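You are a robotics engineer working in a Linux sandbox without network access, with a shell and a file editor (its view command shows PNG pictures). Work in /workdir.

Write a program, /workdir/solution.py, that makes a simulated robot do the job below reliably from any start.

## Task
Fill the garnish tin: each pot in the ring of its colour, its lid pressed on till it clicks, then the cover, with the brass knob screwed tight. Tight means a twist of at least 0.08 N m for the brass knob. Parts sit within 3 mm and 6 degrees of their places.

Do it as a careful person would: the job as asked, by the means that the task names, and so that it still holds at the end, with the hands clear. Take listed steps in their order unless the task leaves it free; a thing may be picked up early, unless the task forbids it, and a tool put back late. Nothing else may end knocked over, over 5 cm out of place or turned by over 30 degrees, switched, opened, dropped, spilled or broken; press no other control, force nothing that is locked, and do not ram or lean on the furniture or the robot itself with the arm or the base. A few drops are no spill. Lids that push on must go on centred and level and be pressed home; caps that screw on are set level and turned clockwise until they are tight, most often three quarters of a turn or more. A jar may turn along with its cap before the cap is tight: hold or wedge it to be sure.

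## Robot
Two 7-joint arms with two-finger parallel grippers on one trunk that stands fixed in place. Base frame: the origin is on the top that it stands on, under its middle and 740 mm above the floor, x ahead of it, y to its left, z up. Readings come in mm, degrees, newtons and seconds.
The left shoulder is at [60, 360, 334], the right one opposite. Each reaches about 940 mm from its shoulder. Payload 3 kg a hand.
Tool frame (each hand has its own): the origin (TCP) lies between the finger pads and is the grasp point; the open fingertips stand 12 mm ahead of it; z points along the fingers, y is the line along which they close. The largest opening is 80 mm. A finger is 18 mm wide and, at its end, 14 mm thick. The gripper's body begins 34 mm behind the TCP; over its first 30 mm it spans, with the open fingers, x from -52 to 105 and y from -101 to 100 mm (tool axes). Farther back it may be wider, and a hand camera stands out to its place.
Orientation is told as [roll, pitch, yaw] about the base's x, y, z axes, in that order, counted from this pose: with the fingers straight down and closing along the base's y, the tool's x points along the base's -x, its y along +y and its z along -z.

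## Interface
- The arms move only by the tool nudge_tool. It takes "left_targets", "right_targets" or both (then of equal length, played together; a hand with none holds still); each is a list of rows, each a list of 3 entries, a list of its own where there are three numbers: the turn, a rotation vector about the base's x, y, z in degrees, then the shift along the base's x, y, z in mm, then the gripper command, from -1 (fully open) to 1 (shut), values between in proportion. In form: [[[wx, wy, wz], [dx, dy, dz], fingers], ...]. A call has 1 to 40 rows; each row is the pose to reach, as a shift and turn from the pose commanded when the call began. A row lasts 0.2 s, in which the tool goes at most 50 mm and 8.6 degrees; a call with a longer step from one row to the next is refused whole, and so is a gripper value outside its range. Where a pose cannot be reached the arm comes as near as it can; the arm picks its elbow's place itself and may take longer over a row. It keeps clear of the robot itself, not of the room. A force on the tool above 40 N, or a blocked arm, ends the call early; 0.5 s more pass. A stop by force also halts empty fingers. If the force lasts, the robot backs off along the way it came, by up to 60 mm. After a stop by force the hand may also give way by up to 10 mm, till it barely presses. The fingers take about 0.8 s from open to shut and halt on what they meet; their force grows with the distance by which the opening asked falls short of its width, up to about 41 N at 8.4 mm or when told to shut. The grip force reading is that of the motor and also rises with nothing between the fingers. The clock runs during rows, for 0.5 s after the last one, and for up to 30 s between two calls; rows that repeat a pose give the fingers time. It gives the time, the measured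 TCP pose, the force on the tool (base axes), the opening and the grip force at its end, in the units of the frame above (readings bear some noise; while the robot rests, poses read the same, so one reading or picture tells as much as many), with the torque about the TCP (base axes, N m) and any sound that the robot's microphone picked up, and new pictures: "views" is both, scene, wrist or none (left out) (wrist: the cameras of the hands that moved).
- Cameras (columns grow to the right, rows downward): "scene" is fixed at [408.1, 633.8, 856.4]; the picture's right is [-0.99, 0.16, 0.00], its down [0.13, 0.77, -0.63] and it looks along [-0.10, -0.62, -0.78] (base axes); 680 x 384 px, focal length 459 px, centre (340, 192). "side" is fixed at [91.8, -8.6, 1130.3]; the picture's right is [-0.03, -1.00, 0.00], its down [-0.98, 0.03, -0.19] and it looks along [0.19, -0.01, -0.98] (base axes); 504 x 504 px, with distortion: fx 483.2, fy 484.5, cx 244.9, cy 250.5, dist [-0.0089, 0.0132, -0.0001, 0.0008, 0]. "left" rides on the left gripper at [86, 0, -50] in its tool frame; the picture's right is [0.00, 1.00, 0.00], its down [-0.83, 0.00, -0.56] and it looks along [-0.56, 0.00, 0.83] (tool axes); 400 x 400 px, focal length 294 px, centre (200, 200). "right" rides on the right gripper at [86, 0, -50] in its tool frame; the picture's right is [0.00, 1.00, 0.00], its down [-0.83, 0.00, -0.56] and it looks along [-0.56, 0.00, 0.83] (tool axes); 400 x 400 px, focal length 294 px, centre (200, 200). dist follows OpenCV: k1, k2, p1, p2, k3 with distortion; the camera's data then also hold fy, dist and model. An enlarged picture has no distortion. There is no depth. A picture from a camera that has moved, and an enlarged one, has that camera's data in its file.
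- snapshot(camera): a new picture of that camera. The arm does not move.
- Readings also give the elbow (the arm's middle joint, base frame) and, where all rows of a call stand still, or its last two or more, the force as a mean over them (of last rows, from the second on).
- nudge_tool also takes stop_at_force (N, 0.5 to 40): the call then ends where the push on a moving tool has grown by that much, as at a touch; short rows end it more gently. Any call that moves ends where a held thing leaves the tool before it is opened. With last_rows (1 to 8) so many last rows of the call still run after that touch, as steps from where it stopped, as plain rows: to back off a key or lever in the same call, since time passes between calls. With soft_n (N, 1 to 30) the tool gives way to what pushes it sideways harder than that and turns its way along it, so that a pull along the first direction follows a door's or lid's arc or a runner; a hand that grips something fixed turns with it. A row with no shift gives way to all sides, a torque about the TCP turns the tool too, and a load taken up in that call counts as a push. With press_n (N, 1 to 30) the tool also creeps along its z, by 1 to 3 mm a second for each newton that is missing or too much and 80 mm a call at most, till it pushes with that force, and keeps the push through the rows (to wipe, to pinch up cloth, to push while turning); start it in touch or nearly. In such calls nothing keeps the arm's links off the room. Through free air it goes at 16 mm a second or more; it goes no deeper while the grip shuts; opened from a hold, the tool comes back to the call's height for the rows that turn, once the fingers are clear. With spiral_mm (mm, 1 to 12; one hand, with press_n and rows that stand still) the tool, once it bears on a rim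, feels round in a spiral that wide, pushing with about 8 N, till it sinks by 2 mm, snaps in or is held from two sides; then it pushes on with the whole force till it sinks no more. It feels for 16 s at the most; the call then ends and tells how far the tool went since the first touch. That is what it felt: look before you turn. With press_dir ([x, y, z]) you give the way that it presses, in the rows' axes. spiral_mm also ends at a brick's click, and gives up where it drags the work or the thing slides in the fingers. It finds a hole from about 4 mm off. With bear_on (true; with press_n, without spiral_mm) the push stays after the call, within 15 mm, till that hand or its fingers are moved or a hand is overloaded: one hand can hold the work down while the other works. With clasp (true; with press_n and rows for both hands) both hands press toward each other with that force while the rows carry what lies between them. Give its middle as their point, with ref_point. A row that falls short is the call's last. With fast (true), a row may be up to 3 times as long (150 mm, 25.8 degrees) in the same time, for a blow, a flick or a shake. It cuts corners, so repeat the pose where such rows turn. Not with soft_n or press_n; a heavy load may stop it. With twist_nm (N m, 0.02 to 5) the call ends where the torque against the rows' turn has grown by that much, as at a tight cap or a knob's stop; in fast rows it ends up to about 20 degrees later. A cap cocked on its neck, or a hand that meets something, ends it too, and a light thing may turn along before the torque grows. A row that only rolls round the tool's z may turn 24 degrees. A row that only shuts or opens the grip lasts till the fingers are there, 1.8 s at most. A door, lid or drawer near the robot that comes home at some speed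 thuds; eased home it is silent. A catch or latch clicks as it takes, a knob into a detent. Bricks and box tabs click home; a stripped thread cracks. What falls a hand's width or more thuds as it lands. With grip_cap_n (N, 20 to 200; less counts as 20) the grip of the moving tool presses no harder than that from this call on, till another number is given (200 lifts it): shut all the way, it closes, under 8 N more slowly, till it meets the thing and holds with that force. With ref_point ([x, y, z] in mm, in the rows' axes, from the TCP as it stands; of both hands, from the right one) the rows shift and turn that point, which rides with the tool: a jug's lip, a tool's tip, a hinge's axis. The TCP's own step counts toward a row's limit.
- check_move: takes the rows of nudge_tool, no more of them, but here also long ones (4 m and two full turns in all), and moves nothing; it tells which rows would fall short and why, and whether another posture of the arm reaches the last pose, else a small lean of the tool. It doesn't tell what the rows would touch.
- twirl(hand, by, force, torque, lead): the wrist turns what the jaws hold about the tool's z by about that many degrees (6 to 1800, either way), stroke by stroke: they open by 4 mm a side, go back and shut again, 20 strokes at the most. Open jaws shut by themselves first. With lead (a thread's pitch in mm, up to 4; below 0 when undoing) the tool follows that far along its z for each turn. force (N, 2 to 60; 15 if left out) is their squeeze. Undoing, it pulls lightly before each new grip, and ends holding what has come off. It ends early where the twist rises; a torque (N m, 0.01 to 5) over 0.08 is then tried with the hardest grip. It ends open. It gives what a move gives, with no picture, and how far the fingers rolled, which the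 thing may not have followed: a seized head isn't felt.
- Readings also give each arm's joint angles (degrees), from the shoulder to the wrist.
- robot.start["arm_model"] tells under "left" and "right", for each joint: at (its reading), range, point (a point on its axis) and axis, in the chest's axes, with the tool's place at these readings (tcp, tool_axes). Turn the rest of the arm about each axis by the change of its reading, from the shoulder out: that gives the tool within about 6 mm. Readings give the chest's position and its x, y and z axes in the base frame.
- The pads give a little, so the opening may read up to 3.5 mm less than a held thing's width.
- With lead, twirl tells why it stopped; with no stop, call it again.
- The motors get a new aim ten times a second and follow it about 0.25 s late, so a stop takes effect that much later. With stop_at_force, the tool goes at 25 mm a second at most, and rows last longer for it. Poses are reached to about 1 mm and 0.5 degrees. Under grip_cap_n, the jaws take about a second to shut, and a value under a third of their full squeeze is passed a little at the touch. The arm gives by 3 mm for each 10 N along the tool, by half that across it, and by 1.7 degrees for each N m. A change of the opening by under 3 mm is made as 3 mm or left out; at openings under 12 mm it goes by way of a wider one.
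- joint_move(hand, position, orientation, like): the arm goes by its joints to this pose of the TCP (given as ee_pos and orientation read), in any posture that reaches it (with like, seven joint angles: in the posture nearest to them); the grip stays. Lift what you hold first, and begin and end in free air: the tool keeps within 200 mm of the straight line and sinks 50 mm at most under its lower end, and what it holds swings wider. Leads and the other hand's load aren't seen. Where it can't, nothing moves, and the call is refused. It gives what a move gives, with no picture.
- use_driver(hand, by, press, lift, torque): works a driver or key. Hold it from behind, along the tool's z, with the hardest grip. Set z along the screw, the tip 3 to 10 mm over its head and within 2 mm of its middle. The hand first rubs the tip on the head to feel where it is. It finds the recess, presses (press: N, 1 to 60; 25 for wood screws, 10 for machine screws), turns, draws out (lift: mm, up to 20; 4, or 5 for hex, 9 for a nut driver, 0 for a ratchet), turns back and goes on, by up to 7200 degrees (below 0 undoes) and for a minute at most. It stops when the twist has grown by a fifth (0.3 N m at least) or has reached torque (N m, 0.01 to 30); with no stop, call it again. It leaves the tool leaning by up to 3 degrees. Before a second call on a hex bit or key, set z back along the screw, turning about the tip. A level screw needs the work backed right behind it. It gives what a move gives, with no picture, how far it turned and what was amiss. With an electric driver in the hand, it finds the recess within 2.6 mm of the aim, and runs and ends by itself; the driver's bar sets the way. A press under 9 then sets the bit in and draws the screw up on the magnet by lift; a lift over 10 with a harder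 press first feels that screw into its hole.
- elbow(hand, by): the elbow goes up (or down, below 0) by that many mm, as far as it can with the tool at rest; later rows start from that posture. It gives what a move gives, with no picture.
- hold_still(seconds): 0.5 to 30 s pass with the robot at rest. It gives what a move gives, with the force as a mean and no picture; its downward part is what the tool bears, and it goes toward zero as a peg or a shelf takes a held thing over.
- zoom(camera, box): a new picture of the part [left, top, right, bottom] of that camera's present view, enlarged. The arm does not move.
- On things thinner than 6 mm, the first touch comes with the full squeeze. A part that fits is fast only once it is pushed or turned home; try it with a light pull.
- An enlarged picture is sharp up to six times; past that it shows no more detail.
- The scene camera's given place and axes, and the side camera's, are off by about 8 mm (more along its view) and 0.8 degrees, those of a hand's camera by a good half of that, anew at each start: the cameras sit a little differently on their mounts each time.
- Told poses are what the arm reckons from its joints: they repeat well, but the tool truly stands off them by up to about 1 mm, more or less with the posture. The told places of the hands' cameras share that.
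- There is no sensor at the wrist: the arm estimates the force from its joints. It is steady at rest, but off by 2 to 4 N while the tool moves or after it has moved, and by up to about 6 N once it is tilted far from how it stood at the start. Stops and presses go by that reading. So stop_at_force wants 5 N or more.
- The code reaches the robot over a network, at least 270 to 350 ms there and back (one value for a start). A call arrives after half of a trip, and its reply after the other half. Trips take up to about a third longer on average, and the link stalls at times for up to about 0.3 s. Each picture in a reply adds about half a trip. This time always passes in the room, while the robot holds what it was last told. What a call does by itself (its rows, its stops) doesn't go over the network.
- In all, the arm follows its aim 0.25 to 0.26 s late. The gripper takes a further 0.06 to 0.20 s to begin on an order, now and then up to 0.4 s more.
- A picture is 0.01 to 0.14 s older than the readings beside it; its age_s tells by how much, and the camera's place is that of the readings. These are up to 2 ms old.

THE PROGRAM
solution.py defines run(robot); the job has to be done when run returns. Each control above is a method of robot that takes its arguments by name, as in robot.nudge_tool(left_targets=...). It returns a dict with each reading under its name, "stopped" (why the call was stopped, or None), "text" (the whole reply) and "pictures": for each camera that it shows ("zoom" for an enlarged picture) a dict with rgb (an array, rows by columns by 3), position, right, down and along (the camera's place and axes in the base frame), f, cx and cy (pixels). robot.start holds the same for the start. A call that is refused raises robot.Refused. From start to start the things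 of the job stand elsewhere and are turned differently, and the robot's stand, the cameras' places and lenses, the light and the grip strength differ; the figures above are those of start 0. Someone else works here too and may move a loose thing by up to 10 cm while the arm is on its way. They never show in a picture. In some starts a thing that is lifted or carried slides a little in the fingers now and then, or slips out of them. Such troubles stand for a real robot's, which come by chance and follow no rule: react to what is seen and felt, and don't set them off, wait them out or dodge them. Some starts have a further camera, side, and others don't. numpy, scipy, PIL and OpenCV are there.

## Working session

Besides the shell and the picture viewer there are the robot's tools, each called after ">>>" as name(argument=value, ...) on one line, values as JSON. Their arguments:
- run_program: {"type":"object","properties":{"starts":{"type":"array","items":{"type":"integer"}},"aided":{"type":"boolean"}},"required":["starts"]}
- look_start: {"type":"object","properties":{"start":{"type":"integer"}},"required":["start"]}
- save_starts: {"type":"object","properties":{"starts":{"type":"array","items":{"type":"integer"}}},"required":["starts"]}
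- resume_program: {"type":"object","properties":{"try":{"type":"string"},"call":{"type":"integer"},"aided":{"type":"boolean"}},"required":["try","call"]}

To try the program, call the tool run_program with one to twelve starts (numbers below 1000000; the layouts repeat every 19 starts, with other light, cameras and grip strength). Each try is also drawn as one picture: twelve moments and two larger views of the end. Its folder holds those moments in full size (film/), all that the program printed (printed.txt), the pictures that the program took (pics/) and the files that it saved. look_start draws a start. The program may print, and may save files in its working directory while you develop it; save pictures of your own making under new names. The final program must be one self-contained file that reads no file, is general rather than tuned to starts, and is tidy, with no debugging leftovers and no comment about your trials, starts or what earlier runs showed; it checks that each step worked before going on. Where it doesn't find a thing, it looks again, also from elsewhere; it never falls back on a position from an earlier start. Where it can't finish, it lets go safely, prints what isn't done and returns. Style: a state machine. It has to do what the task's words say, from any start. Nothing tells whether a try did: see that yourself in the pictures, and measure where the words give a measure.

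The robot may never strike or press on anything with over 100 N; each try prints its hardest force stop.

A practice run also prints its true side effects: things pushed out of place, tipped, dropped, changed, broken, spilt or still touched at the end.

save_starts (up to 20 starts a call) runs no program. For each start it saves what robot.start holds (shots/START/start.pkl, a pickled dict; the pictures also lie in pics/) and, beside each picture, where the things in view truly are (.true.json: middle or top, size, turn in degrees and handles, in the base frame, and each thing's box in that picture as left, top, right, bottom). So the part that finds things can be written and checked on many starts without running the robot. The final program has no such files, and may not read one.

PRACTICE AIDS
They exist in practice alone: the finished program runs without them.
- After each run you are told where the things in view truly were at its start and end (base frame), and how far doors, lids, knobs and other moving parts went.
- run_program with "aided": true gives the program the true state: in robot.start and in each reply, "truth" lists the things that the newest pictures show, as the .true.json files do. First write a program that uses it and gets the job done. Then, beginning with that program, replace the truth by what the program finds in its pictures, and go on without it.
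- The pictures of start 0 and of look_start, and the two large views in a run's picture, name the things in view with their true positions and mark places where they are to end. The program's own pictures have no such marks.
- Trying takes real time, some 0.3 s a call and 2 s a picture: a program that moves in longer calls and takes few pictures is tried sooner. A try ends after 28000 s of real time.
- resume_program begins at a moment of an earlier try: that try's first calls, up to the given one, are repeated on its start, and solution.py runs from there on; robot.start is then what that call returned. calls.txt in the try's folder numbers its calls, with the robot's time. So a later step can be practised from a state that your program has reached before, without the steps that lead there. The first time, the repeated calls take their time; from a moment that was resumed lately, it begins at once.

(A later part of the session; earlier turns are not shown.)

View /workdir/view/a.png

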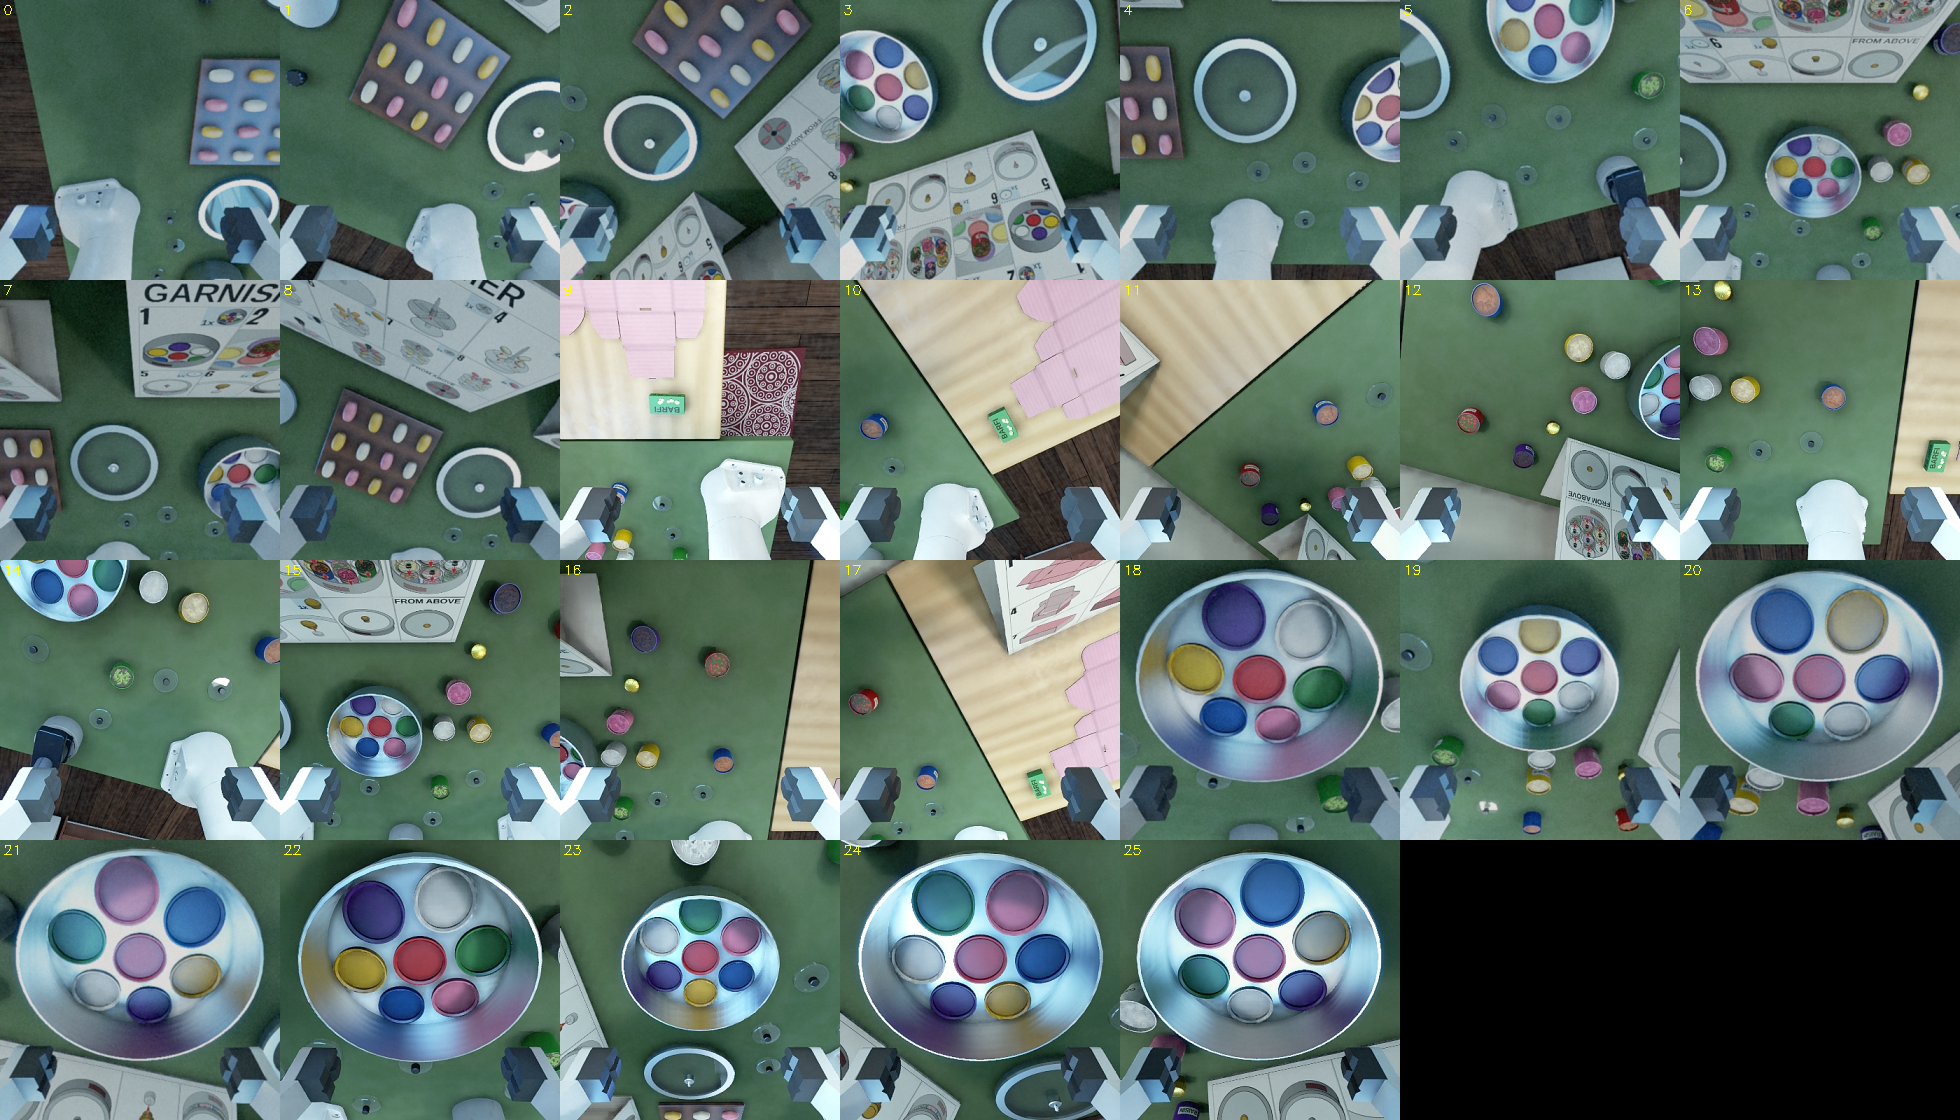

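>>> run_program(starts=[19,20,21,22,23,24,25,26,27], aided=true)

```text
start 19: the program ran to its end; ended at 115 s after 62 calls; force stops 0; side effects: none; picture: runs/011_start19/film.png
truly, at the start (base frame, mm): garnish tin middle [370.0, -24.0, 30.0], turned -84.0 degrees; candied fruit pot middle [200.0, -331.0, 18.0], turned 74.0 degrees; pistachio pot middle [180.0, -202.0, 18.0], turned -16.0 degrees; coconut pot middle [593.0, -320.0, 18.0], turned 115.0 degrees; raisin pot middle [426.0, -200.0, 18.0], turned -10.0 degrees; cashew pot middle [399.0, -459.0, 18.0], turned 53.0 degrees; almond pot middle [291.0, -342.0, 18.0], turned 64.0 degrees; rose petal pot middle [71.0, -230.0, 18.0], turned -11.0 degrees; tin cover middle [416.0, 239.0, 18.0], turned -91.0 degrees; pot lid middle [222.0, 328.0, 10.0], turned -170.0 degrees; pot lid middle [256.0, 141.0, 10.0], turned -117.0 degrees; pot lid middle [197.0, 36.0, 10.0], turned -116.0 degrees; pot lid middle [149.0, -71.0, 10.0], turned -149.0 degrees; pot lid middle [327.0, -190.0, 10.0], turned 84.0 degrees; pot lid middle [245.0, -426.0, 10.0], turned -108.0 degrees; brass knob middle [466.0, -321.0, 13.0], turned -45.0 degrees
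truly, at the end (base frame, mm): garnish tin middle [370.0, -24.0, 30.0], turned -84.0 degrees; candied fruit pot middle [200.0, -331.0, 18.0], turned 74.0 degrees; pistachio pot middle [180.0, -202.0, 18.0], turned -16.0 degrees; coconut pot middle [593.0, -320.0, 18.0], turned 115.0 degrees; raisin pot middle [426.0, -200.0, 18.0], turned -10.0 degrees; cashew pot middle [399.0, -459.0, 18.0], turned 53.0 degrees; almond pot middle [291.0, -342.0, 18.0], turned 64.0 degrees; rose petal pot middle [71.0, -230.0, 18.0], turned -11.0 degrees; tin cover middle [416.0, 239.0, 18.0], turned -91.0 degrees; pot lid middle [222.0, 328.0, 10.0], turned -170.0 degrees; pot lid middle [256.0, 141.0, 10.0], turned -117.0 degrees; pot lid middle [197.0, 36.0, 10.0], turned -116.0 degrees; pot lid middle [149.0, -71.0, 10.0], turned -149.0 degrees; pot lid middle [327.0, -190.0, 10.0], turned 84.0 degrees; pot lid middle [245.0, -426.0, 10.0], turned -108.0 degrees; brass knob middle [466.0, -321.0, 13.0], turned -45.0 degrees

start 20: the program ran to its end; ended at 110 s after 61 calls; force stops 0; side effects: none; picture: runs/011_start20/film.png
truly, at the start (base frame, mm): garnish tin middle [354.0, 90.0, 30.0], turned -87.0 degrees; candied fruit pot middle [191.0, -280.0, 18.0], turned 133.0 degrees; pistachio pot middle [500.0, -278.0, 18.0], turned 155.0 degrees; coconut pot middle [454.0, -83.0, 18.0], turned -100.0 degrees; raisin pot middle [565.0, -179.0, 18.0], turned 137.0 degrees; cashew pot middle [430.0, -172.0, 18.0], turned -96.0 degrees; almond pot middle [314.0, -254.0, 18.0], turned -95.0 degrees; rose petal pot middle [276.0, -325.0, 18.0], turned -2.0 degrees; tin cover middle [403.0, 325.0, 18.0], turned -90.0 degrees; pot lid middle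 [154.0, 239.0, 10.0], turned 148.0 degrees; pot lid middle [175.0, 118.0, 10.0], turned -51.0 degrees; pot lid middle [224.0, 452.0, 10.0], turned -172.0 degrees; pot lid middle [247.0, 328.0, 10.0], turned 77.0 degrees; pot lid middle [258.0, -73.0, 10.0], turned 154.0 degrees; pot lid middle [116.0, -46.0, 10.0], turned -161.0 degrees; pot lid middle [120.0, -167.0, 10.0], turned 77.0 degrees
truly, at the end (base frame, mm): garnish tin middle [354.0, 90.0, 30.0], turned -87.0 degrees; candied fruit pot middle [191.0, -280.0, 18.0], turned 133.0 degrees; pistachio pot middle [500.0, -278.0, 18.0], turned 155.0 degrees; coconut pot middle [454.0, -83.0, 18.0], turned -100.0 degrees; raisin pot middle [565.0, -179.0, 18.0], turned 137.0 degrees; cashew pot middle [430.0, -172.0, 18.0], turned -96.0 degrees; almond pot middle [314.0, -254.0, 18.0], turned -95.0 degrees; rose petal pot middle [276.0, -325.0, 18.0], turned -2.0 degrees; tin cover middle [403.0, 325.0, 18.0], turned -90.0 degrees; pot lid middle [154.0, 239.0, 10.0], turned 148.0 degrees; pot lid middle [175.0, 118.0, 10.0], turned -51.0 degrees; pot lid middle [224.0, 452.0, 10.0], turned -172.0 degrees; pot lid middle [247.0, 328.0, 10.0], turned 77.0 degrees; pot lid middle [258.0, -73.0, 10.0], turned 154.0 degrees; pot lid middle [116.0, -46.0, 10.0], turned -161.0 degrees; pot lid middle [120.0, -167.0, 10.0], turned 77.0 degrees

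start 21: the program ran to its end; ended at 118 s after 62 calls; force stops 0; side effects: none; picture: runs/011_start21/film.png
truly, at the start (base frame, mm): garnish tin middle [391.0, -226.0, 30.0], turned -81.0 degrees; candied fruit pot middle [109.0, -476.0, 18.0], turned -146.0 degrees; pistachio pot middle [611.0, -508.0, 18.0], turned 116.0 degrees; coconut pot middle [392.0, -658.0, 18.0], turned -133.0 degrees; raisin pot middle [344.0, -533.0, 18.0], turned -25.0 degrees; cashew pot middle [490.0, -518.0, 18.0], turned -48.0 degrees; almond pot middle [304.0, -441.0, 18.0], turned 89.0 degrees; rose petal pot middle [395.0, -444.0, 18.0], turned -27.0 degrees; tin cover middle [395.0, 46.0, 18.0], turned -89.0 degrees; pot lid middle [140.0, 43.0, 10.0], turned 8.0 degrees; pot lid middle [204.0, -76.0, 10.0], turned 170.0 degrees; pot lid middle [146.0, -185.0, 10.0], turned -158.0 degrees; pot lid middle [219.0, -433.0, 10.0], turned 164.0 degrees; pot lid middle [38.0, -161.0, 10.0], turned -135.0 degrees; pot lid middle [487.0, -417.0, 10.0], turned -167.0 degrees; pot lid middle [256.0, -559.0, 10.0], turned -168.0 degrees
truly, at the end (base frame, mm): garnish tin middle [391.0, -226.0, 30.0], turned -81.0 degrees; candied fruit pot middle [109.0, -476.0, 18.0], turned -146.0 degrees; pistachio pot middle [611.0, -508.0, 18.0], turned 116.0 degrees; coconut pot middle [392.0, -658.0, 18.0], turned -133.0 degrees; raisin pot middle [344.0, -533.0, 18.0], turned -25.0 degrees; cashew pot middle [490.0, -518.0, 18.0], turned -48.0 degrees; almond pot middle [304.0, -441.0, 18.0], turned 89.0 degrees; rose petal pot middle [395.0, -444.0, 18.0], turned -27.0 degrees; tin cover middle [395.0, 46.0, 18.0], turned -89.0 degrees; pot lid middle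 [140.0, 43.0, 10.0], turned 8.0 degrees; pot lid middle [204.0, -76.0, 10.0], turned 170.0 degrees; pot lid middle [146.0, -185.0, 10.0], turned -158.0 degrees; pot lid middle [219.0, -433.0, 10.0], turned 164.0 degrees; pot lid middle [38.0, -161.0, 10.0], turned -135.0 degrees; pot lid middle [487.0, -417.0, 10.0], turned -167.0 degrees; pot lid middle [256.0, -559.0, 10.0], turned -168.0 degrees

start 22: the program ran to its end; ended at 112 s after 62 calls; force stops 0; side effects: none; picture: runs/011_start22/film.png
truly, at the start (base frame, mm): garnish tin middle [338.0, 85.0, 30.0], turned -100.0 degrees; candied fruit pot middle [43.0, -146.0, 18.0], turned 105.0 degrees; pistachio pot middle [471.0, -233.0, 18.0], turned 68.0 degrees; coconut pot middle [299.0, -317.0, 18.0], turned 2.0 degrees; raisin pot middle [458.0, -136.0, 18.0], turned -80.0 degrees; cashew pot middle [556.0, -324.0, 18.0], turned -126.0 degrees; almond pot middle [609.0, -221.0, 18.0], turned -5.0 degrees; rose petal pot middle [465.0, -331.0, 18.0], turned -8.0 degrees; tin cover middle [346.0, 367.0, 18.0], turned -90.0 degrees; pot lid middle [189.0, 279.0, 10.0], turned -104.0 degrees; pot lid middle [187.0, 426.0, 10.0], turned -30.0 degrees; pot lid middle [103.0, 102.0, 10.0], turned -6.0 degrees; pot lid middle [348.0, -236.0, 10.0], turned 173.0 degrees; pot lid middle [378.0, -152.0, 10.0], turned 67.0 degrees; pot lid middle [112.0, -62.0, 10.0], turned 92.0 degrees; pot lid middle [214.0, -171.0, 10.0], turned 145.0 degrees
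truly, at the end (base frame, mm): garnish tin middle [338.0, 85.0, 30.0], turned -100.0 degrees; candied fruit pot middle [43.0, -146.0, 18.0], turned 105.0 degrees; pistachio pot middle [471.0, -233.0, 18.0], turned 68.0 degrees; coconut pot middle [299.0, -317.0, 18.0], turned 2.0 degrees; raisin pot middle [458.0, -136.0, 18.0], turned -80.0 degrees; cashew pot middle [556.0, -324.0, 18.0], turned -126.0 degrees; almond pot middle [609.0, -221.0, 18.0], turned -5.0 degrees; rose petal pot middle [465.0, -331.0, 18.0], turned -8.0 degrees; tin cover middle [346.0, 367.0, 18.0], turned -90.0 degrees; pot lid middle [189.0, 279.0, 10.0], turned -104.0 degrees; pot lid middle [187.0, 426.0, 10.0], turned -30.0 degrees; pot lid middle [103.0, 102.0, 10.0], turned -6.0 degrees; pot lid middle [348.0, -236.0, 10.0], turned 173.0 degrees; pot lid middle [378.0, -152.0, 10.0], turned 67.0 degrees; pot lid middle [112.0, -62.0, 10.0], turned 92.0 degrees; pot lid middle [214.0, -171.0, 10.0], turned 145.0 degrees

start 23: the program ran to its end; ended at 114 s after 62 calls; force stops 0; side effects: none; picture: runs/011_start23/film.png
truly, at the start (base frame, mm): garnish tin middle [413.0, -28.0, 30.0], turned -94.0 degrees; candied fruit pot middle [229.0, 62.0, 18.0], turned -13.0 degrees; pistachio pot middle [387.0, -468.0, 18.0], turned -35.0 degrees; coconut pot middle [451.0, -280.0, 18.0], turned -115.0 degrees; raisin pot middle [622.0, -331.0, 18.0], turned 156.0 degrees; cashew pot middle [438.0, -371.0, 18.0], turned 163.0 degrees; almond pot middle [251.0, -247.0, 18.0], turned 71.0 degrees; rose petal pot middle [394.0, -194.0, 18.0], turned -168.0 degrees; tin cover middle [403.0, 206.0, 18.0], turned -87.0 degrees; pot lid middle [40.0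, 185.0, 10.0], turned -66.0 degrees; pot lid middle [211.0, 148.0, 10.0], turned 71.0 degrees; pot lid middle [119.0, 100.0, 10.0], turned 86.0 degrees; pot lid middle [141.0, -8.0, 10.0], turned 156.0 degrees; pot lid middle [200.0, -112.0, 10.0], turned -57.0 degrees; pot lid middle [67.0, -197.0, 10.0], turned -89.0 degrees; pot lid middle [150.0, -254.0, 10.0], turned 49.0 degrees
truly, at the end (base frame, mm): garnish tin middle [413.0, -28.0, 30.0], turned -94.0 degrees; candied fruit pot middle [229.0, 62.0, 18.0], turned -13.0 degrees; pistachio pot middle [387.0, -468.0, 18.0], turned -35.0 degrees; coconut pot middle [451.0, -280.0, 18.0], turned -115.0 degrees; raisin pot middle [622.0, -331.0, 18.0], turned 156.0 degrees; cashew pot middle [438.0, -371.0, 18.0], turned 163.0 degrees; almond pot middle [251.0, -247.0, 18.0], turned 71.0 degrees; rose petal pot middle [394.0, -194.0, 18.0], turned -168.0 degrees; tin cover middle [403.0, 206.0, 18.0], turned -87.0 degrees; pot lid middle [40.0, 185.0, 10.0], turned -66.0 degrees; pot lid middle [211.0, 148.0, 10.0], turned 71.0 degrees; pot lid middle [119.0, 100.0, 10.0], turned 86.0 degrees; pot lid middle [141.0, -8.0, 10.0], turned 156.0 degrees; pot lid middle [200.0, -112.0, 10.0], turned -57.0 degrees; pot lid middle [67.0, -197.0, 10.0], turned -89.0 degrees; pot lid middle [150.0, -254.0, 10.0], turned 49.0 degrees

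start 24: the program ran to its end; ended at 110 s after 62 calls; force stops 0; side effects: none; picture: runs/011_start24/film.png
truly, at the start (base frame, mm): garnish tin middle [411.0, -112.0, 30.0], turned -95.0 degrees; candied fruit pot middle [228.0, -117.0, 18.0], turned 161.0 degrees; pistachio pot middle [267.0, -371.0, 18.0], turned -76.0 degrees; coconut pot middle [314.0, -288.0, 18.0], turned -26.0 degrees; raisin pot middle [474.0, -366.0, 18.0], turned -36.0 degrees; cashew pot middle [448.0, -458.0, 18.0], turned 134.0 degrees; almond pot middle [224.0, -455.0, 18.0], turned -66.0 degrees; rose petal pot middle [585.0, -466.0, 18.0], turned -170.0 degrees; tin cover middle [348.0, 167.0, 18.0], turned 97.0 degrees; pot lid middle [116.0, 186.0, 10.0], turned 120.0 degrees; pot lid middle [172.0, 64.0, 10.0], turned -94.0 degrees; pot lid middle [235.0, -37.0, 10.0], turned 83.0 degrees; pot lid middle [101.0, -138.0, 10.0], turned 95.0 degrees; pot lid middle [134.0, -52.0, 10.0], turned -4.0 degrees; pot lid middle [215.0, -288.0, 10.0], turned 73.0 degrees; pot lid middle [338.0, -497.0, 10.0], turned 118.0 degrees
truly, at the end (base frame, mm): garnish tin middle [411.0, -112.0, 30.0], turned -95.0 degrees; candied fruit pot middle [228.0, -117.0, 18.0], turned 161.0 degrees; pistachio pot middle [267.0, -371.0, 18.0], turned -76.0 degrees; coconut pot middle [314.0, -288.0, 18.0], turned -26.0 degrees; raisin pot middle [474.0, -366.0, 18.0], turned -36.0 degrees; cashew pot middle [448.0, -458.0, 18.0], turned 134.0 degrees; almond pot middle [224.0, -455.0, 18.0], turned -66.0 degrees; rose petal pot middle [585.0, -466.0, 18.0], turned -170.0 degrees; tin cover middle [348.0, 167.0, 18.0], turned 97.0 degrees; pot lid middle [116.0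, 186.0, 10.0], turned 120.0 degrees; pot lid middle [172.0, 64.0, 10.0], turned -94.0 degrees; pot lid middle [235.0, -37.0, 10.0], turned 83.0 degrees; pot lid middle [101.0, -138.0, 10.0], turned 95.0 degrees; pot lid middle [134.0, -52.0, 10.0], turned -4.0 degrees; pot lid middle [215.0, -288.0, 10.0], turned 73.0 degrees; pot lid middle [338.0, -497.0, 10.0], turned 118.0 degrees

start 25: the program ran to its end; ended at 112 s after 61 calls; force stops 0; side effects: none; picture: runs/011_start25/film.png
truly, at the start (base frame, mm): garnish tin middle [379.0, 61.0, 30.0], turned -91.0 degrees; candied fruit pot middle [266.0, -92.0, 18.0], turned -118.0 degrees; pistachio pot middle [570.0, -163.0, 18.0], turned -139.0 degrees; coconut pot middle [379.0, -109.0, 18.0], turned -15.0 degrees; raisin pot middle [460.0, -93.0, 18.0], turned -80.0 degrees; cashew pot middle [371.0, -200.0, 18.0], turned -79.0 degrees; almond pot middle [459.0, -245.0, 18.0], turned 39.0 degrees; rose petal pot middle [243.0, -332.0, 18.0], turned -155.0 degrees; tin cover middle [416.0, 368.0, 18.0], turned -89.0 degrees; pot lid middle [211.0, 225.0, 10.0], turned -166.0 degrees; pot lid middle [221.0, 318.0, 10.0], turned -100.0 degrees; pot lid middle [142.0, -37.0, 10.0], turned -114.0 degrees; pot lid middle [228.0, 141.0, 10.0], turned -166.0 degrees; pot lid middle [139.0, -125.0, 10.0], turned -89.0 degrees; pot lid middle [115.0, -212.0, 10.0], turned 21.0 degrees; pot lid middle [234.0, -198.0, 10.0], turned -58.0 degrees
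truly, at the end (base frame, mm): garnish tin middle [379.0, 61.0, 30.0], turned -91.0 degrees; candied fruit pot middle [266.0, -92.0, 18.0], turned -118.0 degrees; pistachio pot middle [570.0, -163.0, 18.0], turned -139.0 degrees; coconut pot middle [379.0, -109.0, 18.0], turned -15.0 degrees; raisin pot middle [460.0, -93.0, 18.0], turned -80.0 degrees; cashew pot middle [371.0, -200.0, 18.0], turned -79.0 degrees; almond pot middle [459.0, -245.0, 18.0], turned 39.0 degrees; rose petal pot middle [243.0, -332.0, 18.0], turned -155.0 degrees; tin cover middle [416.0, 368.0, 18.0], turned -89.0 degrees; pot lid middle [211.0, 225.0, 10.0], turned -166.0 degrees; pot lid middle [221.0, 318.0, 10.0], turned -100.0 degrees; pot lid middle [142.0, -37.0, 10.0], turned -114.0 degrees; pot lid middle [228.0, 141.0, 10.0], turned -166.0 degrees; pot lid middle [139.0, -125.0, 10.0], turned -89.0 degrees; pot lid middle [115.0, -212.0, 10.0], turned 21.0 degrees; pot lid middle [234.0, -198.0, 10.0], turned -58.0 degrees

start 26: the program ran to its end; ended at 111 s after 62 calls; force stops 0; side effects: none; picture: runs/011_start26/film.png
truly, at the start (base frame, mm): garnish tin middle [382.0, -7.0, 30.0], turned -84.0 degrees; candied fruit pot middle [217.0, -336.0, 18.0], turned 169.0 degrees; pistachio pot middle [475.0, -352.0, 18.0], turned -97.0 degrees; coconut pot middle [334.0, -219.0, 18.0], turned 162.0 degrees; raisin pot middle [474.0, -250.0, 18.0], turned 62.0 degrees; cashew pot middle [567.0, -282.0, 18.0], turned 115.0 degrees; almond pot middle [233.0, -244.0, 18.0], turned -78.0 degrees; rose petal pot middle [288.0, -393.0, 18.0], turned -79.0 degrees; tin cover middle [346.0, 233.0, 18.0], turned 0.0 degrees; pot lid middle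 [177.0, 295.0, 10.0], turned 94.0 degrees; pot lid middle [190.0, 172.0, 10.0], turned -17.0 degrees; pot lid middle [211.0, 78.0, 10.0], turned 85.0 degrees; pot lid middle [133.0, -88.0, 10.0], turned 60.0 degrees; pot lid middle [1.0, -215.0, 10.0], turned -122.0 degrees; pot lid middle [154.0, -187.0, 10.0], turned -70.0 degrees; pot lid middle [385.0, -409.0, 10.0], turned -152.0 degrees
truly, at the end (base frame, mm): garnish tin middle [382.0, -7.0, 30.0], turned -84.0 degrees; candied fruit pot middle [217.0, -336.0, 18.0], turned 169.0 degrees; pistachio pot middle [475.0, -352.0, 18.0], turned -97.0 degrees; coconut pot middle [334.0, -219.0, 18.0], turned 162.0 degrees; raisin pot middle [474.0, -250.0, 18.0], turned 62.0 degrees; cashew pot middle [567.0, -282.0, 18.0], turned 115.0 degrees; almond pot middle [233.0, -244.0, 18.0], turned -78.0 degrees; rose petal pot middle [288.0, -393.0, 18.0], turned -79.0 degrees; tin cover middle [346.0, 233.0, 18.0], turned 0.0 degrees; pot lid middle [190.0, 172.0, 10.0], turned -17.0 degrees; pot lid middle [211.0, 78.0, 10.0], turned 85.0 degrees; pot lid middle [154.0, -187.0, 10.0], turned -70.0 degrees; pot lid middle [385.0, -409.0, 10.0], turned -152.0 degrees; brass knob middle [568.0, -372.0, 13.0], turned -88.0 degrees; tin leaflet middle [639.0, 21.0, 133.0], turned -84.0 degrees; white cham-cham middle [285.0, 607.0, 22.0], turned -180.0 degrees

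start 27: the program ran to its end; ended at 107 s after 59 calls; force stops 0; side effects: none; picture: runs/011_start27/film.png
truly, at the start (base frame, mm): garnish tin middle [388.0, 63.0, 30.0], turned -169.0 degrees; candied fruit pot middle [410.0, -284.0, 18.0], turned 8.0 degrees; pistachio pot middle [270.0, -361.0, 18.0], turned 157.0 degrees; coconut pot middle [484.0, -130.0, 18.0], turned 129.0 degrees; raisin pot middle [584.0, -223.0, 18.0], turned -24.0 degrees; cashew pot middle [434.0, -391.0, 18.0], turned 102.0 degrees; almond pot middle [531.0, -321.0, 18.0], turned 159.0 degrees; rose petal pot middle [223.0, -232.0, 18.0], turned -81.0 degrees; tin cover middle [420.0, 329.0, 18.0], turned -92.0 degrees; pot lid middle [254.0, 397.0, 10.0], turned 159.0 degrees; pot lid middle [214.0, 10.0, 10.0], turned 129.0 degrees; pot lid middle [167.0, 190.0, 10.0], turned -92.0 degrees; pot lid middle [122.0, -75.0, 10.0], turned 73.0 degrees; pot lid middle [253.0, 297.0, 10.0], turned -33.0 degrees; pot lid middle [233.0, -112.0, 10.0], turned -11.0 degrees; pot lid middle [77.0, -194.0, 10.0], turned -135.0 degrees
truly, at the end (base frame, mm): garnish tin middle [388.0, 63.0, 30.0], turned -169.0 degrees; candied fruit pot middle [410.0, -284.0, 18.0], turned 8.0 degrees; pistachio pot middle [270.0, -361.0, 18.0], turned 157.0 degrees; coconut pot middle [484.0, -130.0, 18.0], turned 129.0 degrees; raisin pot middle [584.0, -223.0, 18.0], turned -24.0 degrees; cashew pot middle [434.0, -391.0, 18.0], turned 102.0 degrees; almond pot middle [531.0, -321.0, 18.0], turned 159.0 degrees; rose petal pot middle [223.0, -232.0, 18.0], turned -81.0 degrees; tin cover middle [420.0, 329.0, 18.0], turned -92.0 degrees; pot lid middle [254.0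, 397.0, 10.0], turned 159.0 degrees; pot lid middle [214.0, 10.0, 10.0], turned 129.0 degrees; pot lid middle [167.0, 190.0, 10.0], turned -92.0 degrees; pot lid middle [122.0, -75.0, 10.0], turned 73.0 degrees; pot lid middle [253.0, 297.0, 10.0], turned -33.0 degrees; pot lid middle [233.0, -112.0, 10.0], turned -11.0 degrees; pot lid middle [77.0, -194.0, 10.0], turned -135.0 degrees
miss cal left 20.0
```

>>> run_program(starts=[28,29,30,31,33,34,35,36,37], aided=true)

```text
start 28: the program ran to its end; ended at 113 s after 62 calls; force stops 0; side effects: none; picture: runs/012_start28/film.png
truly, at the start (base frame, mm): garnish tin middle [392.0, -25.0, 30.0], turned -105.0 degrees; candied fruit pot middle [209.0, -337.0, 18.0], turned -49.0 degrees; pistachio pot middle [449.0, -368.0, 18.0], turned 21.0 degrees; coconut pot middle [647.0, -273.0, 18.0], turned -65.0 degrees; raisin pot middle [334.0, -347.0, 18.0], turned 125.0 degrees; cashew pot middle [486.0, -237.0, 18.0], turned -122.0 degrees; almond pot middle [401.0, -470.0, 18.0], turned 81.0 degrees; rose petal pot middle [340.0, -238.0, 18.0], turned -95.0 degrees; tin cover middle [389.0, 268.0, 18.0], turned -84.0 degrees; pot lid middle [85.0, 196.0, 10.0], turned 145.0 degrees; pot lid middle [207.0, 240.0, 10.0], turned -41.0 degrees; pot lid middle [210.0, 91.0, 10.0], turned 125.0 degrees; pot lid middle [110.0, 47.0, 10.0], turned -95.0 degrees; pot lid middle [229.0, -243.0, 10.0], turned 68.0 degrees; pot lid middle [156.0, -66.0, 10.0], turned 142.0 degrees; pot lid middle [95.0, -169.0, 10.0], turned -177.0 degrees
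truly, at the end (base frame, mm): garnish tin middle [392.0, -25.0, 30.0], turned -105.0 degrees; candied fruit pot middle [209.0, -337.0, 18.0], turned -49.0 degrees; pistachio pot middle [449.0, -368.0, 18.0], turned 21.0 degrees; coconut pot middle [647.0, -273.0, 18.0], turned -65.0 degrees; raisin pot middle [334.0, -347.0, 18.0], turned 125.0 degrees; cashew pot middle [486.0, -237.0, 18.0], turned -122.0 degrees; almond pot middle [401.0, -470.0, 18.0], turned 81.0 degrees; rose petal pot middle [340.0, -238.0, 18.0], turned -95.0 degrees; tin cover middle [389.0, 268.0, 18.0], turned -84.0 degrees; pot lid middle [85.0, 196.0, 10.0], turned 145.0 degrees; pot lid middle [207.0, 240.0, 10.0], turned -41.0 degrees; pot lid middle [210.0, 91.0, 10.0], turned 125.0 degrees; pot lid middle [110.0, 47.0, 10.0], turned -95.0 degrees; pot lid middle [229.0, -243.0, 10.0], turned 68.0 degrees; pot lid middle [156.0, -66.0, 10.0], turned 142.0 degrees; pot lid middle [95.0, -169.0, 10.0], turned -177.0 degrees

start 29: the program ran to its end; ended at 117 s after 62 calls; force stops 0; side effects: none; picture: runs/012_start29/film.png
truly, at the start (base frame, mm): garnish tin middle [408.0, -33.0, 30.0], turned -94.0 degrees; candied fruit pot middle [536.0, -395.0, 18.0], turned 142.0 degrees; pistachio pot middle [226.0, -351.0, 18.0], turned 50.0 degrees; coconut pot middle [467.0, -213.0, 18.0], turned -101.0 degrees; raisin pot middle [278.0, -196.0, 18.0], turned -9.0 degrees; cashew pot middle [468.0, -296.0, 18.0], turned 147.0 degrees; almond pot middle [360.0, -310.0, 18.0], turned -107.0 degrees; rose petal pot middle [115.0, -231.0, 18.0], turned -166.0 degrees; tin cover middle [405.0, 264.0, 18.0], turned -177.0 degrees; pot lid middle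 [173.0, 63.0, 10.0], turned 71.0 degrees; pot lid middle [245.0, 162.0, 10.0], turned 80.0 degrees; pot lid middle [86.0, 170.0, 10.0], turned -138.0 degrees; pot lid middle [101.0, -145.0, 10.0], turned 137.0 degrees; pot lid middle [162.0, -27.0, 10.0], turned 178.0 degrees; pot lid middle [219.0, -108.0, 10.0], turned 78.0 degrees; pot lid middle [193.0, -202.0, 10.0], turned 87.0 degrees
truly, at the end (base frame, mm): garnish tin middle [408.0, -33.0, 30.0], turned -94.0 degrees; candied fruit pot middle [536.0, -395.0, 18.0], turned 142.0 degrees; pistachio pot middle [226.0, -351.0, 18.0], turned 50.0 degrees; coconut pot middle [467.0, -213.0, 18.0], turned -101.0 degrees; raisin pot middle [278.0, -196.0, 18.0], turned -9.0 degrees; cashew pot middle [468.0, -296.0, 18.0], turned 147.0 degrees; almond pot middle [360.0, -310.0, 18.0], turned -107.0 degrees; rose petal pot middle [115.0, -231.0, 18.0], turned -166.0 degrees; tin cover middle [405.0, 264.0, 18.0], turned -177.0 degrees; pot lid middle [173.0, 63.0, 10.0], turned 71.0 degrees; pot lid middle [245.0, 162.0, 10.0], turned 80.0 degrees; pot lid middle [86.0, 170.0, 10.0], turned -138.0 degrees; pot lid middle [101.0, -145.0, 10.0], turned 137.0 degrees; pot lid middle [162.0, -27.0, 10.0], turned 178.0 degrees; pot lid middle [219.0, -108.0, 10.0], turned 78.0 degrees; pot lid middle [193.0, -202.0, 10.0], turned 87.0 degrees

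start 30: the program ran to its end; ended at 111 s after 62 calls; force stops 0; side effects: none; picture: runs/012_start30/film.png
truly, at the start (base frame, mm): garnish tin middle [411.0, -39.0, 30.0], turned -83.0 degrees; candied fruit pot middle [648.0, -286.0, 18.0], turned 165.0 degrees; pistachio pot middle [392.0, -332.0, 18.0], turned -77.0 degrees; coconut pot middle [395.0, -234.0, 18.0], turned 17.0 degrees; raisin pot middle [511.0, -293.0, 18.0], turned -54.0 degrees; cashew pot middle [372.0, -445.0, 18.0], turned 75.0 degrees; almond pot middle [485.0, -197.0, 18.0], turned -74.0 degrees; rose petal pot middle [303.0, -213.0, 18.0], turned -165.0 degrees; tin cover middle [363.0, 258.0, 18.0], turned -84.0 degrees; pot lid middle [183.0, 249.0, 10.0], turned 44.0 degrees; pot lid middle [125.0, 148.0, 10.0], turned 39.0 degrees; pot lid middle [220.0, 75.0, 10.0], turned 87.0 degrees; pot lid middle [230.0, -103.0, 10.0], turned 92.0 degrees; pot lid middle [104.0, -81.0, 10.0], turned -61.0 degrees; pot lid middle [186.0, -229.0, 10.0], turned 64.0 degrees; pot lid middle [264.0, -371.0, 10.0], turned 125.0 degrees
truly, at the end (base frame, mm): garnish tin middle [411.0, -39.0, 30.0], turned -83.0 degrees; candied fruit pot middle [648.0, -286.0, 18.0], turned 165.0 degrees; pistachio pot middle [392.0, -332.0, 18.0], turned -77.0 degrees; coconut pot middle [395.0, -234.0, 18.0], turned 17.0 degrees; raisin pot middle [511.0, -293.0, 18.0], turned -54.0 degrees; cashew pot middle [372.0, -445.0, 18.0], turned 75.0 degrees; almond pot middle [485.0, -197.0, 18.0], turned -74.0 degrees; rose petal pot middle [303.0, -213.0, 18.0], turned -165.0 degrees; tin cover middle [363.0, 258.0, 18.0], turned -84.0 degrees; pot lid middle [183.0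, 249.0, 10.0], turned 44.0 degrees; pot lid middle [125.0, 148.0, 10.0], turned 39.0 degrees; pot lid middle [220.0, 75.0, 10.0], turned 87.0 degrees; pot lid middle [230.0, -103.0, 10.0], turned 92.0 degrees; pot lid middle [104.0, -81.0, 10.0], turned -61.0 degrees; pot lid middle [186.0, -229.0, 10.0], turned 64.0 degrees; pot lid middle [264.0, -371.0, 10.0], turned 125.0 degrees

start 31: the program ran to its end; ended at 111 s after 61 calls; force stops 0; side effects: none; picture: runs/012_start31/film.png
truly, at the start (base frame, mm): garnish tin middle [338.0, 87.0, 30.0], turned -83.0 degrees; candied fruit pot middle [307.0, -88.0, 18.0], turned -178.0 degrees; pistachio pot middle [378.0, -66.0, 18.0], turned 92.0 degrees; coconut pot middle [161.0, 74.0, 18.0], turned -71.0 degrees; raisin pot middle [502.0, -180.0, 18.0], turned 45.0 degrees; cashew pot middle [268.0, -374.0, 18.0], turned 0.0 degrees; almond pot middle [304.0, -274.0, 18.0], turned -163.0 degrees; rose petal pot middle [261.0, -176.0, 18.0], turned 87.0 degrees; tin cover middle [416.0, 373.0, 18.0], turned -88.0 degrees; pot lid middle [234.0, 330.0, 10.0], turned -13.0 degrees; pot lid middle [189.0, 247.0, 10.0], turned -92.0 degrees; pot lid middle [192.0, 473.0, 10.0], turned -59.0 degrees; pot lid middle [120.0, -1.0, 10.0], turned 3.0 degrees; pot lid middle [101.0, 217.0, 10.0], turned 158.0 degrees; pot lid middle [235.0, -78.0, 10.0], turned 2.0 degrees; pot lid middle [84.0, -192.0, 10.0], turned -61.0 degrees
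truly, at the end (base frame, mm): garnish tin middle [338.0, 87.0, 30.0], turned -83.0 degrees; candied fruit pot middle [307.0, -88.0, 18.0], turned -178.0 degrees; pistachio pot middle [378.0, -66.0, 18.0], turned 92.0 degrees; coconut pot middle [161.0, 74.0, 18.0], turned -71.0 degrees; raisin pot middle [502.0, -180.0, 18.0], turned 45.0 degrees; cashew pot middle [268.0, -374.0, 18.0], turned 0.0 degrees; almond pot middle [304.0, -274.0, 18.0], turned -163.0 degrees; rose petal pot middle [261.0, -176.0, 18.0], turned 87.0 degrees; tin cover middle [416.0, 373.0, 18.0], turned -88.0 degrees; pot lid middle [234.0, 330.0, 10.0], turned -13.0 degrees; pot lid middle [189.0, 247.0, 10.0], turned -92.0 degrees; pot lid middle [192.0, 473.0, 10.0], turned -59.0 degrees; pot lid middle [120.0, -1.0, 10.0], turned 3.0 degrees; pot lid middle [101.0, 217.0, 10.0], turned 158.0 degrees; pot lid middle [235.0, -78.0, 10.0], turned 2.0 degrees; pot lid middle [84.0, -192.0, 10.0], turned -61.0 degrees

start 33: the program ran to its end; ended at 107 s after 62 calls; force stops 0; side effects: none; picture: runs/012_start33/film.png
truly, at the start (base frame, mm): garnish tin middle [408.0, -16.0, 30.0], turned -97.0 degrees; candied fruit pot middle [95.0, -28.0, 18.0], turned 1.0 degrees; pistachio pot middle [282.0, -372.0, 18.0], turned 150.0 degrees; coconut pot middle [372.0, -196.0, 18.0], turned 102.0 degrees; raisin pot middle [538.0, -276.0, 18.0], turned -103.0 degrees; cashew pot middle [383.0, -341.0, 18.0], turned -55.0 degrees; almond pot middle [559.0, -380.0, 18.0], turned -97.0 degrees; rose petal pot middle [402.0, -443.0, 18.0], turned -31.0 degrees; tin cover middle [342.0, 270.0, 18.0], turned -87.0 degrees; pot lid middle [56.0, 96.0, 10.0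], turned 84.0 degrees; pot lid middle [208.0, 79.0, 10.0], turned -33.0 degrees; pot lid middle [147.0, 261.0, 10.0], turned 64.0 degrees; pot lid middle [234.0, -50.0, 10.0], turned 98.0 degrees; pot lid middle [150.0, -155.0, 10.0], turned -14.0 degrees; pot lid middle [248.0, -178.0, 10.0], turned 80.0 degrees; pot lid middle [234.0, -274.0, 10.0], turned -123.0 degrees
truly, at the end (base frame, mm): garnish tin middle [408.0, -16.0, 30.0], turned -97.0 degrees; candied fruit pot middle [95.0, -28.0, 18.0], turned 1.0 degrees; pistachio pot middle [282.0, -372.0, 18.0], turned 150.0 degrees; coconut pot middle [372.0, -196.0, 18.0], turned 102.0 degrees; raisin pot middle [538.0, -276.0, 18.0], turned -103.0 degrees; cashew pot middle [383.0, -341.0, 18.0], turned -55.0 degrees; almond pot middle [559.0, -380.0, 18.0], turned -97.0 degrees; rose petal pot middle [402.0, -443.0, 18.0], turned -31.0 degrees; tin cover middle [342.0, 270.0, 18.0], turned -87.0 degrees; pot lid middle [56.0, 96.0, 10.0], turned 84.0 degrees; pot lid middle [208.0, 79.0, 10.0], turned -33.0 degrees; pot lid middle [147.0, 261.0, 10.0], turned 64.0 degrees; pot lid middle [234.0, -50.0, 10.0], turned 98.0 degrees; pot lid middle [150.0, -155.0, 10.0], turned -14.0 degrees; pot lid middle [248.0, -178.0, 10.0], turned 80.0 degrees; pot lid middle [234.0, -274.0, 10.0], turned -123.0 degrees

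start 34: the program ran to its end; ended at 112 s after 62 calls; force stops 0; side effects: none; picture: runs/012_start34/film.png
truly, at the start (base frame, mm): garnish tin middle [384.0, 93.0, 30.0], turned -94.0 degrees; candied fruit pot middle [350.0, -95.0, 18.0], turned -83.0 degrees; pistachio pot middle [233.0, -318.0, 18.0], turned -80.0 degrees; coconut pot middle [246.0, -188.0, 18.0], turned -122.0 degrees; raisin pot middle [466.0, -155.0, 18.0], turned 94.0 degrees; cashew pot middle [541.0, -240.0, 18.0], turned 149.0 degrees; almond pot middle [324.0, -174.0, 18.0], turned 172.0 degrees; rose petal pot middle [429.0, -332.0, 18.0], turned -23.0 degrees; tin cover middle [380.0, 322.0, 18.0], turned -90.0 degrees; pot lid middle [219.0, 385.0, 10.0], turned 77.0 degrees; pot lid middle [124.0, 55.0, 10.0], turned 68.0 degrees; pot lid middle [219.0, 273.0, 10.0], turned -71.0 degrees; pot lid middle [50.0, 213.0, 10.0], turned 116.0 degrees; pot lid middle [223.0, 93.0, 10.0], turned 56.0 degrees; pot lid middle [158.0, -75.0, 10.0], turned 12.0 degrees; pot lid middle [44.0, -187.0, 10.0], turned -60.0 degrees
truly, at the end (base frame, mm): garnish tin middle [384.0, 93.0, 30.0], turned -94.0 degrees; candied fruit pot middle [350.0, -95.0, 18.0], turned -83.0 degrees; pistachio pot middle [233.0, -318.0, 18.0], turned -80.0 degrees; coconut pot middle [246.0, -188.0, 18.0], turned -122.0 degrees; raisin pot middle [466.0, -155.0, 18.0], turned 94.0 degrees; cashew pot middle [541.0, -240.0, 18.0], turned 149.0 degrees; almond pot middle [324.0, -174.0, 18.0], turned 172.0 degrees; rose petal pot middle [429.0, -332.0, 18.0], turned -23.0 degrees; tin cover middle [380.0, 322.0, 18.0], turned -90.0 degrees; pot lid middle [219.0, 385.0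, 10.0], turned 77.0 degrees; pot lid middle [124.0, 55.0, 10.0], turned 68.0 degrees; pot lid middle [219.0, 273.0, 10.0], turned -71.0 degrees; pot lid middle [50.0, 213.0, 10.0], turned 116.0 degrees; pot lid middle [223.0, 93.0, 10.0], turned 56.0 degrees; pot lid middle [158.0, -75.0, 10.0], turned 12.0 degrees; pot lid middle [44.0, -187.0, 10.0], turned -60.0 degrees

start 35: the program ran to its end; ended at 116 s after 62 calls; force stops 0; side effects: none; picture: runs/012_start35/film.png
truly, at the start (base frame, mm): garnish tin middle [372.0, -30.0, 30.0], turned -86.0 degrees; candied fruit pot middle [567.0, -393.0, 18.0], turned 6.0 degrees; pistachio pot middle [501.0, -181.0, 18.0], turned 88.0 degrees; coconut pot middle [422.0, -236.0, 18.0], turned -102.0 degrees; raisin pot middle [448.0, -372.0, 18.0], turned 3.0 degrees; cashew pot middle [221.0, -310.0, 18.0], turned 109.0 degrees; almond pot middle [147.0, -217.0, 18.0], turned -14.0 degrees; rose petal pot middle [333.0, -282.0, 18.0], turned 53.0 degrees; tin cover middle [409.0, 244.0, 18.0], turned -88.0 degrees; pot lid middle [215.0, 297.0, 10.0], turned 176.0 degrees; pot lid middle [73.0, 225.0, 10.0], turned 43.0 degrees; pot lid middle [85.0, -94.0, 10.0], turned 127.0 degrees; pot lid middle [248.0, 121.0, 10.0], turned 180.0 degrees; pot lid middle [204.0, -69.0, 10.0], turned 117.0 degrees; pot lid middle [162.0, 55.0, 10.0], turned 148.0 degrees; pot lid middle [237.0, -400.0, 10.0], turned 16.0 degrees
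truly, at the end (base frame, mm): garnish tin middle [372.0, -30.0, 30.0], turned -86.0 degrees; candied fruit pot middle [567.0, -393.0, 18.0], turned 6.0 degrees; pistachio pot middle [501.0, -181.0, 18.0], turned 88.0 degrees; coconut pot middle [422.0, -236.0, 18.0], turned -102.0 degrees; raisin pot middle [448.0, -372.0, 18.0], turned 3.0 degrees; cashew pot middle [221.0, -310.0, 18.0], turned 109.0 degrees; almond pot middle [147.0, -217.0, 18.0], turned -14.0 degrees; rose petal pot middle [333.0, -282.0, 18.0], turned 53.0 degrees; tin cover middle [409.0, 244.0, 18.0], turned -88.0 degrees; pot lid middle [215.0, 297.0, 10.0], turned 176.0 degrees; pot lid middle [73.0, 225.0, 10.0], turned 43.0 degrees; pot lid middle [85.0, -94.0, 10.0], turned 127.0 degrees; pot lid middle [248.0, 121.0, 10.0], turned 180.0 degrees; pot lid middle [204.0, -69.0, 10.0], turned 117.0 degrees; pot lid middle [162.0, 55.0, 10.0], turned 148.0 degrees; pot lid middle [237.0, -400.0, 10.0], turned 16.0 degrees

start 36: the program ran to its end; ended at 111 s after 62 calls; force stops 0; side effects: none; picture: runs/012_start36/film.png
truly, at the start (base frame, mm): garnish tin middle [399.0, -47.0, 30.0], turned -91.0 degrees; candied fruit pot middle [166.0, -249.0, 18.0], turned 145.0 degrees; pistachio pot middle [183.0, -394.0, 18.0], turned -65.0 degrees; coconut pot middle [475.0, -209.0, 18.0], turned -85.0 degrees; raisin pot middle [494.0, -283.0, 18.0], turned 56.0 degrees; cashew pot middle [538.0, -374.0, 18.0], turned -14.0 degrees; almond pot middle [619.0, -365.0, 18.0], turned -172.0 degrees; rose petal pot middle [370.0, -286.0, 18.0], turned 100.0 degrees; tin cover middle [420.0, 194.0, 18.0], turned -89.0 degrees; pot lid middle [221.0, 282.0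, 10.0], turned 148.0 degrees; pot lid middle [125.0, 1.0, 10.0], turned -57.0 degrees; pot lid middle [125.0, -134.0, 10.0], turned 29.0 degrees; pot lid middle [260.0, 137.0, 10.0], turned -149.0 degrees; pot lid middle [236.0, -151.0, 10.0], turned 89.0 degrees; pot lid middle [287.0, -302.0, 10.0], turned 69.0 degrees; pot lid middle [438.0, -389.0, 10.0], turned -36.0 degrees
truly, at the end (base frame, mm): garnish tin middle [399.0, -47.0, 30.0], turned -91.0 degrees; candied fruit pot middle [166.0, -249.0, 18.0], turned 145.0 degrees; pistachio pot middle [183.0, -394.0, 18.0], turned -65.0 degrees; coconut pot middle [475.0, -209.0, 18.0], turned -85.0 degrees; raisin pot middle [494.0, -283.0, 18.0], turned 56.0 degrees; cashew pot middle [538.0, -374.0, 18.0], turned -14.0 degrees; almond pot middle [619.0, -365.0, 18.0], turned -172.0 degrees; rose petal pot middle [370.0, -286.0, 18.0], turned 100.0 degrees; tin cover middle [420.0, 194.0, 18.0], turned -89.0 degrees; pot lid middle [221.0, 282.0, 10.0], turned 148.0 degrees; pot lid middle [125.0, 1.0, 10.0], turned -57.0 degrees; pot lid middle [125.0, -134.0, 10.0], turned 29.0 degrees; pot lid middle [260.0, 137.0, 10.0], turned -149.0 degrees; pot lid middle [236.0, -151.0, 10.0], turned 89.0 degrees; pot lid middle [287.0, -302.0, 10.0], turned 69.0 degrees; pot lid middle [438.0, -389.0, 10.0], turned -36.0 degrees

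start 37: the program ran to its end; ended at 110 s after 62 calls; force stops 0; side effects: none; picture: runs/012_start37/film.png
truly, at the start (base frame, mm): garnish tin middle [404.0, -38.0, 30.0], turned -87.0 degrees; candied fruit pot middle [292.0, -219.0, 18.0], turned -1.0 degrees; pistachio pot middle [631.0, -327.0, 18.0], turned 98.0 degrees; coconut pot middle [475.0, -202.0, 18.0], turned 36.0 degrees; raisin pot middle [300.0, -381.0, 18.0], turned 124.0 degrees; cashew pot middle [363.0, -238.0, 18.0], turned -166.0 degrees; almond pot middle [469.0, -284.0, 18.0], turned 1.0 degrees; rose petal pot middle [193.0, -166.0, 18.0], turned 51.0 degrees; tin cover middle [419.0, 215.0, 18.0], turned -88.0 degrees; pot lid middle [251.0, 214.0, 10.0], turned -60.0 degrees; pot lid middle [77.0, 86.0, 10.0], turned 173.0 degrees; pot lid middle [231.0, 11.0, 10.0], turned 93.0 degrees; pot lid middle [101.0, 223.0, 10.0], turned -98.0 degrees; pot lid middle [12.0, -178.0, 10.0], turned -85.0 degrees; pot lid middle [100.0, -106.0, 10.0], turned 123.0 degrees; pot lid middle [406.0, -367.0, 10.0], turned 94.0 degrees
truly, at the end (base frame, mm): garnish tin middle [404.0, -38.0, 30.0], turned -87.0 degrees; candied fruit pot middle [292.0, -219.0, 18.0], turned -1.0 degrees; pistachio pot middle [631.0, -327.0, 18.0], turned 98.0 degrees; coconut pot middle [475.0, -202.0, 18.0], turned 36.0 degrees; raisin pot middle [300.0, -381.0, 18.0], turned 124.0 degrees; cashew pot middle [363.0, -238.0, 18.0], turned -166.0 degrees; almond pot middle [469.0, -284.0, 18.0], turned 1.0 degrees; rose petal pot middle [193.0, -166.0, 18.0], turned 51.0 degrees; tin cover middle [419.0, 215.0, 18.0], turned -88.0 degrees; pot lid middle [251.0, 214.0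, 10.0], turned -60.0 degrees; pot lid middle [77.0, 86.0, 10.0], turned 173.0 degrees; pot lid middle [231.0, 11.0, 10.0], turned 93.0 degrees; pot lid middle [101.0, 223.0, 10.0], turned -98.0 degrees; pot lid middle [12.0, -178.0, 10.0], turned -85.0 degrees; pot lid middle [100.0, -106.0, 10.0], turned 123.0 degrees; pot lid middle [406.0, -367.0, 10.0], turned 94.0 degrees
```

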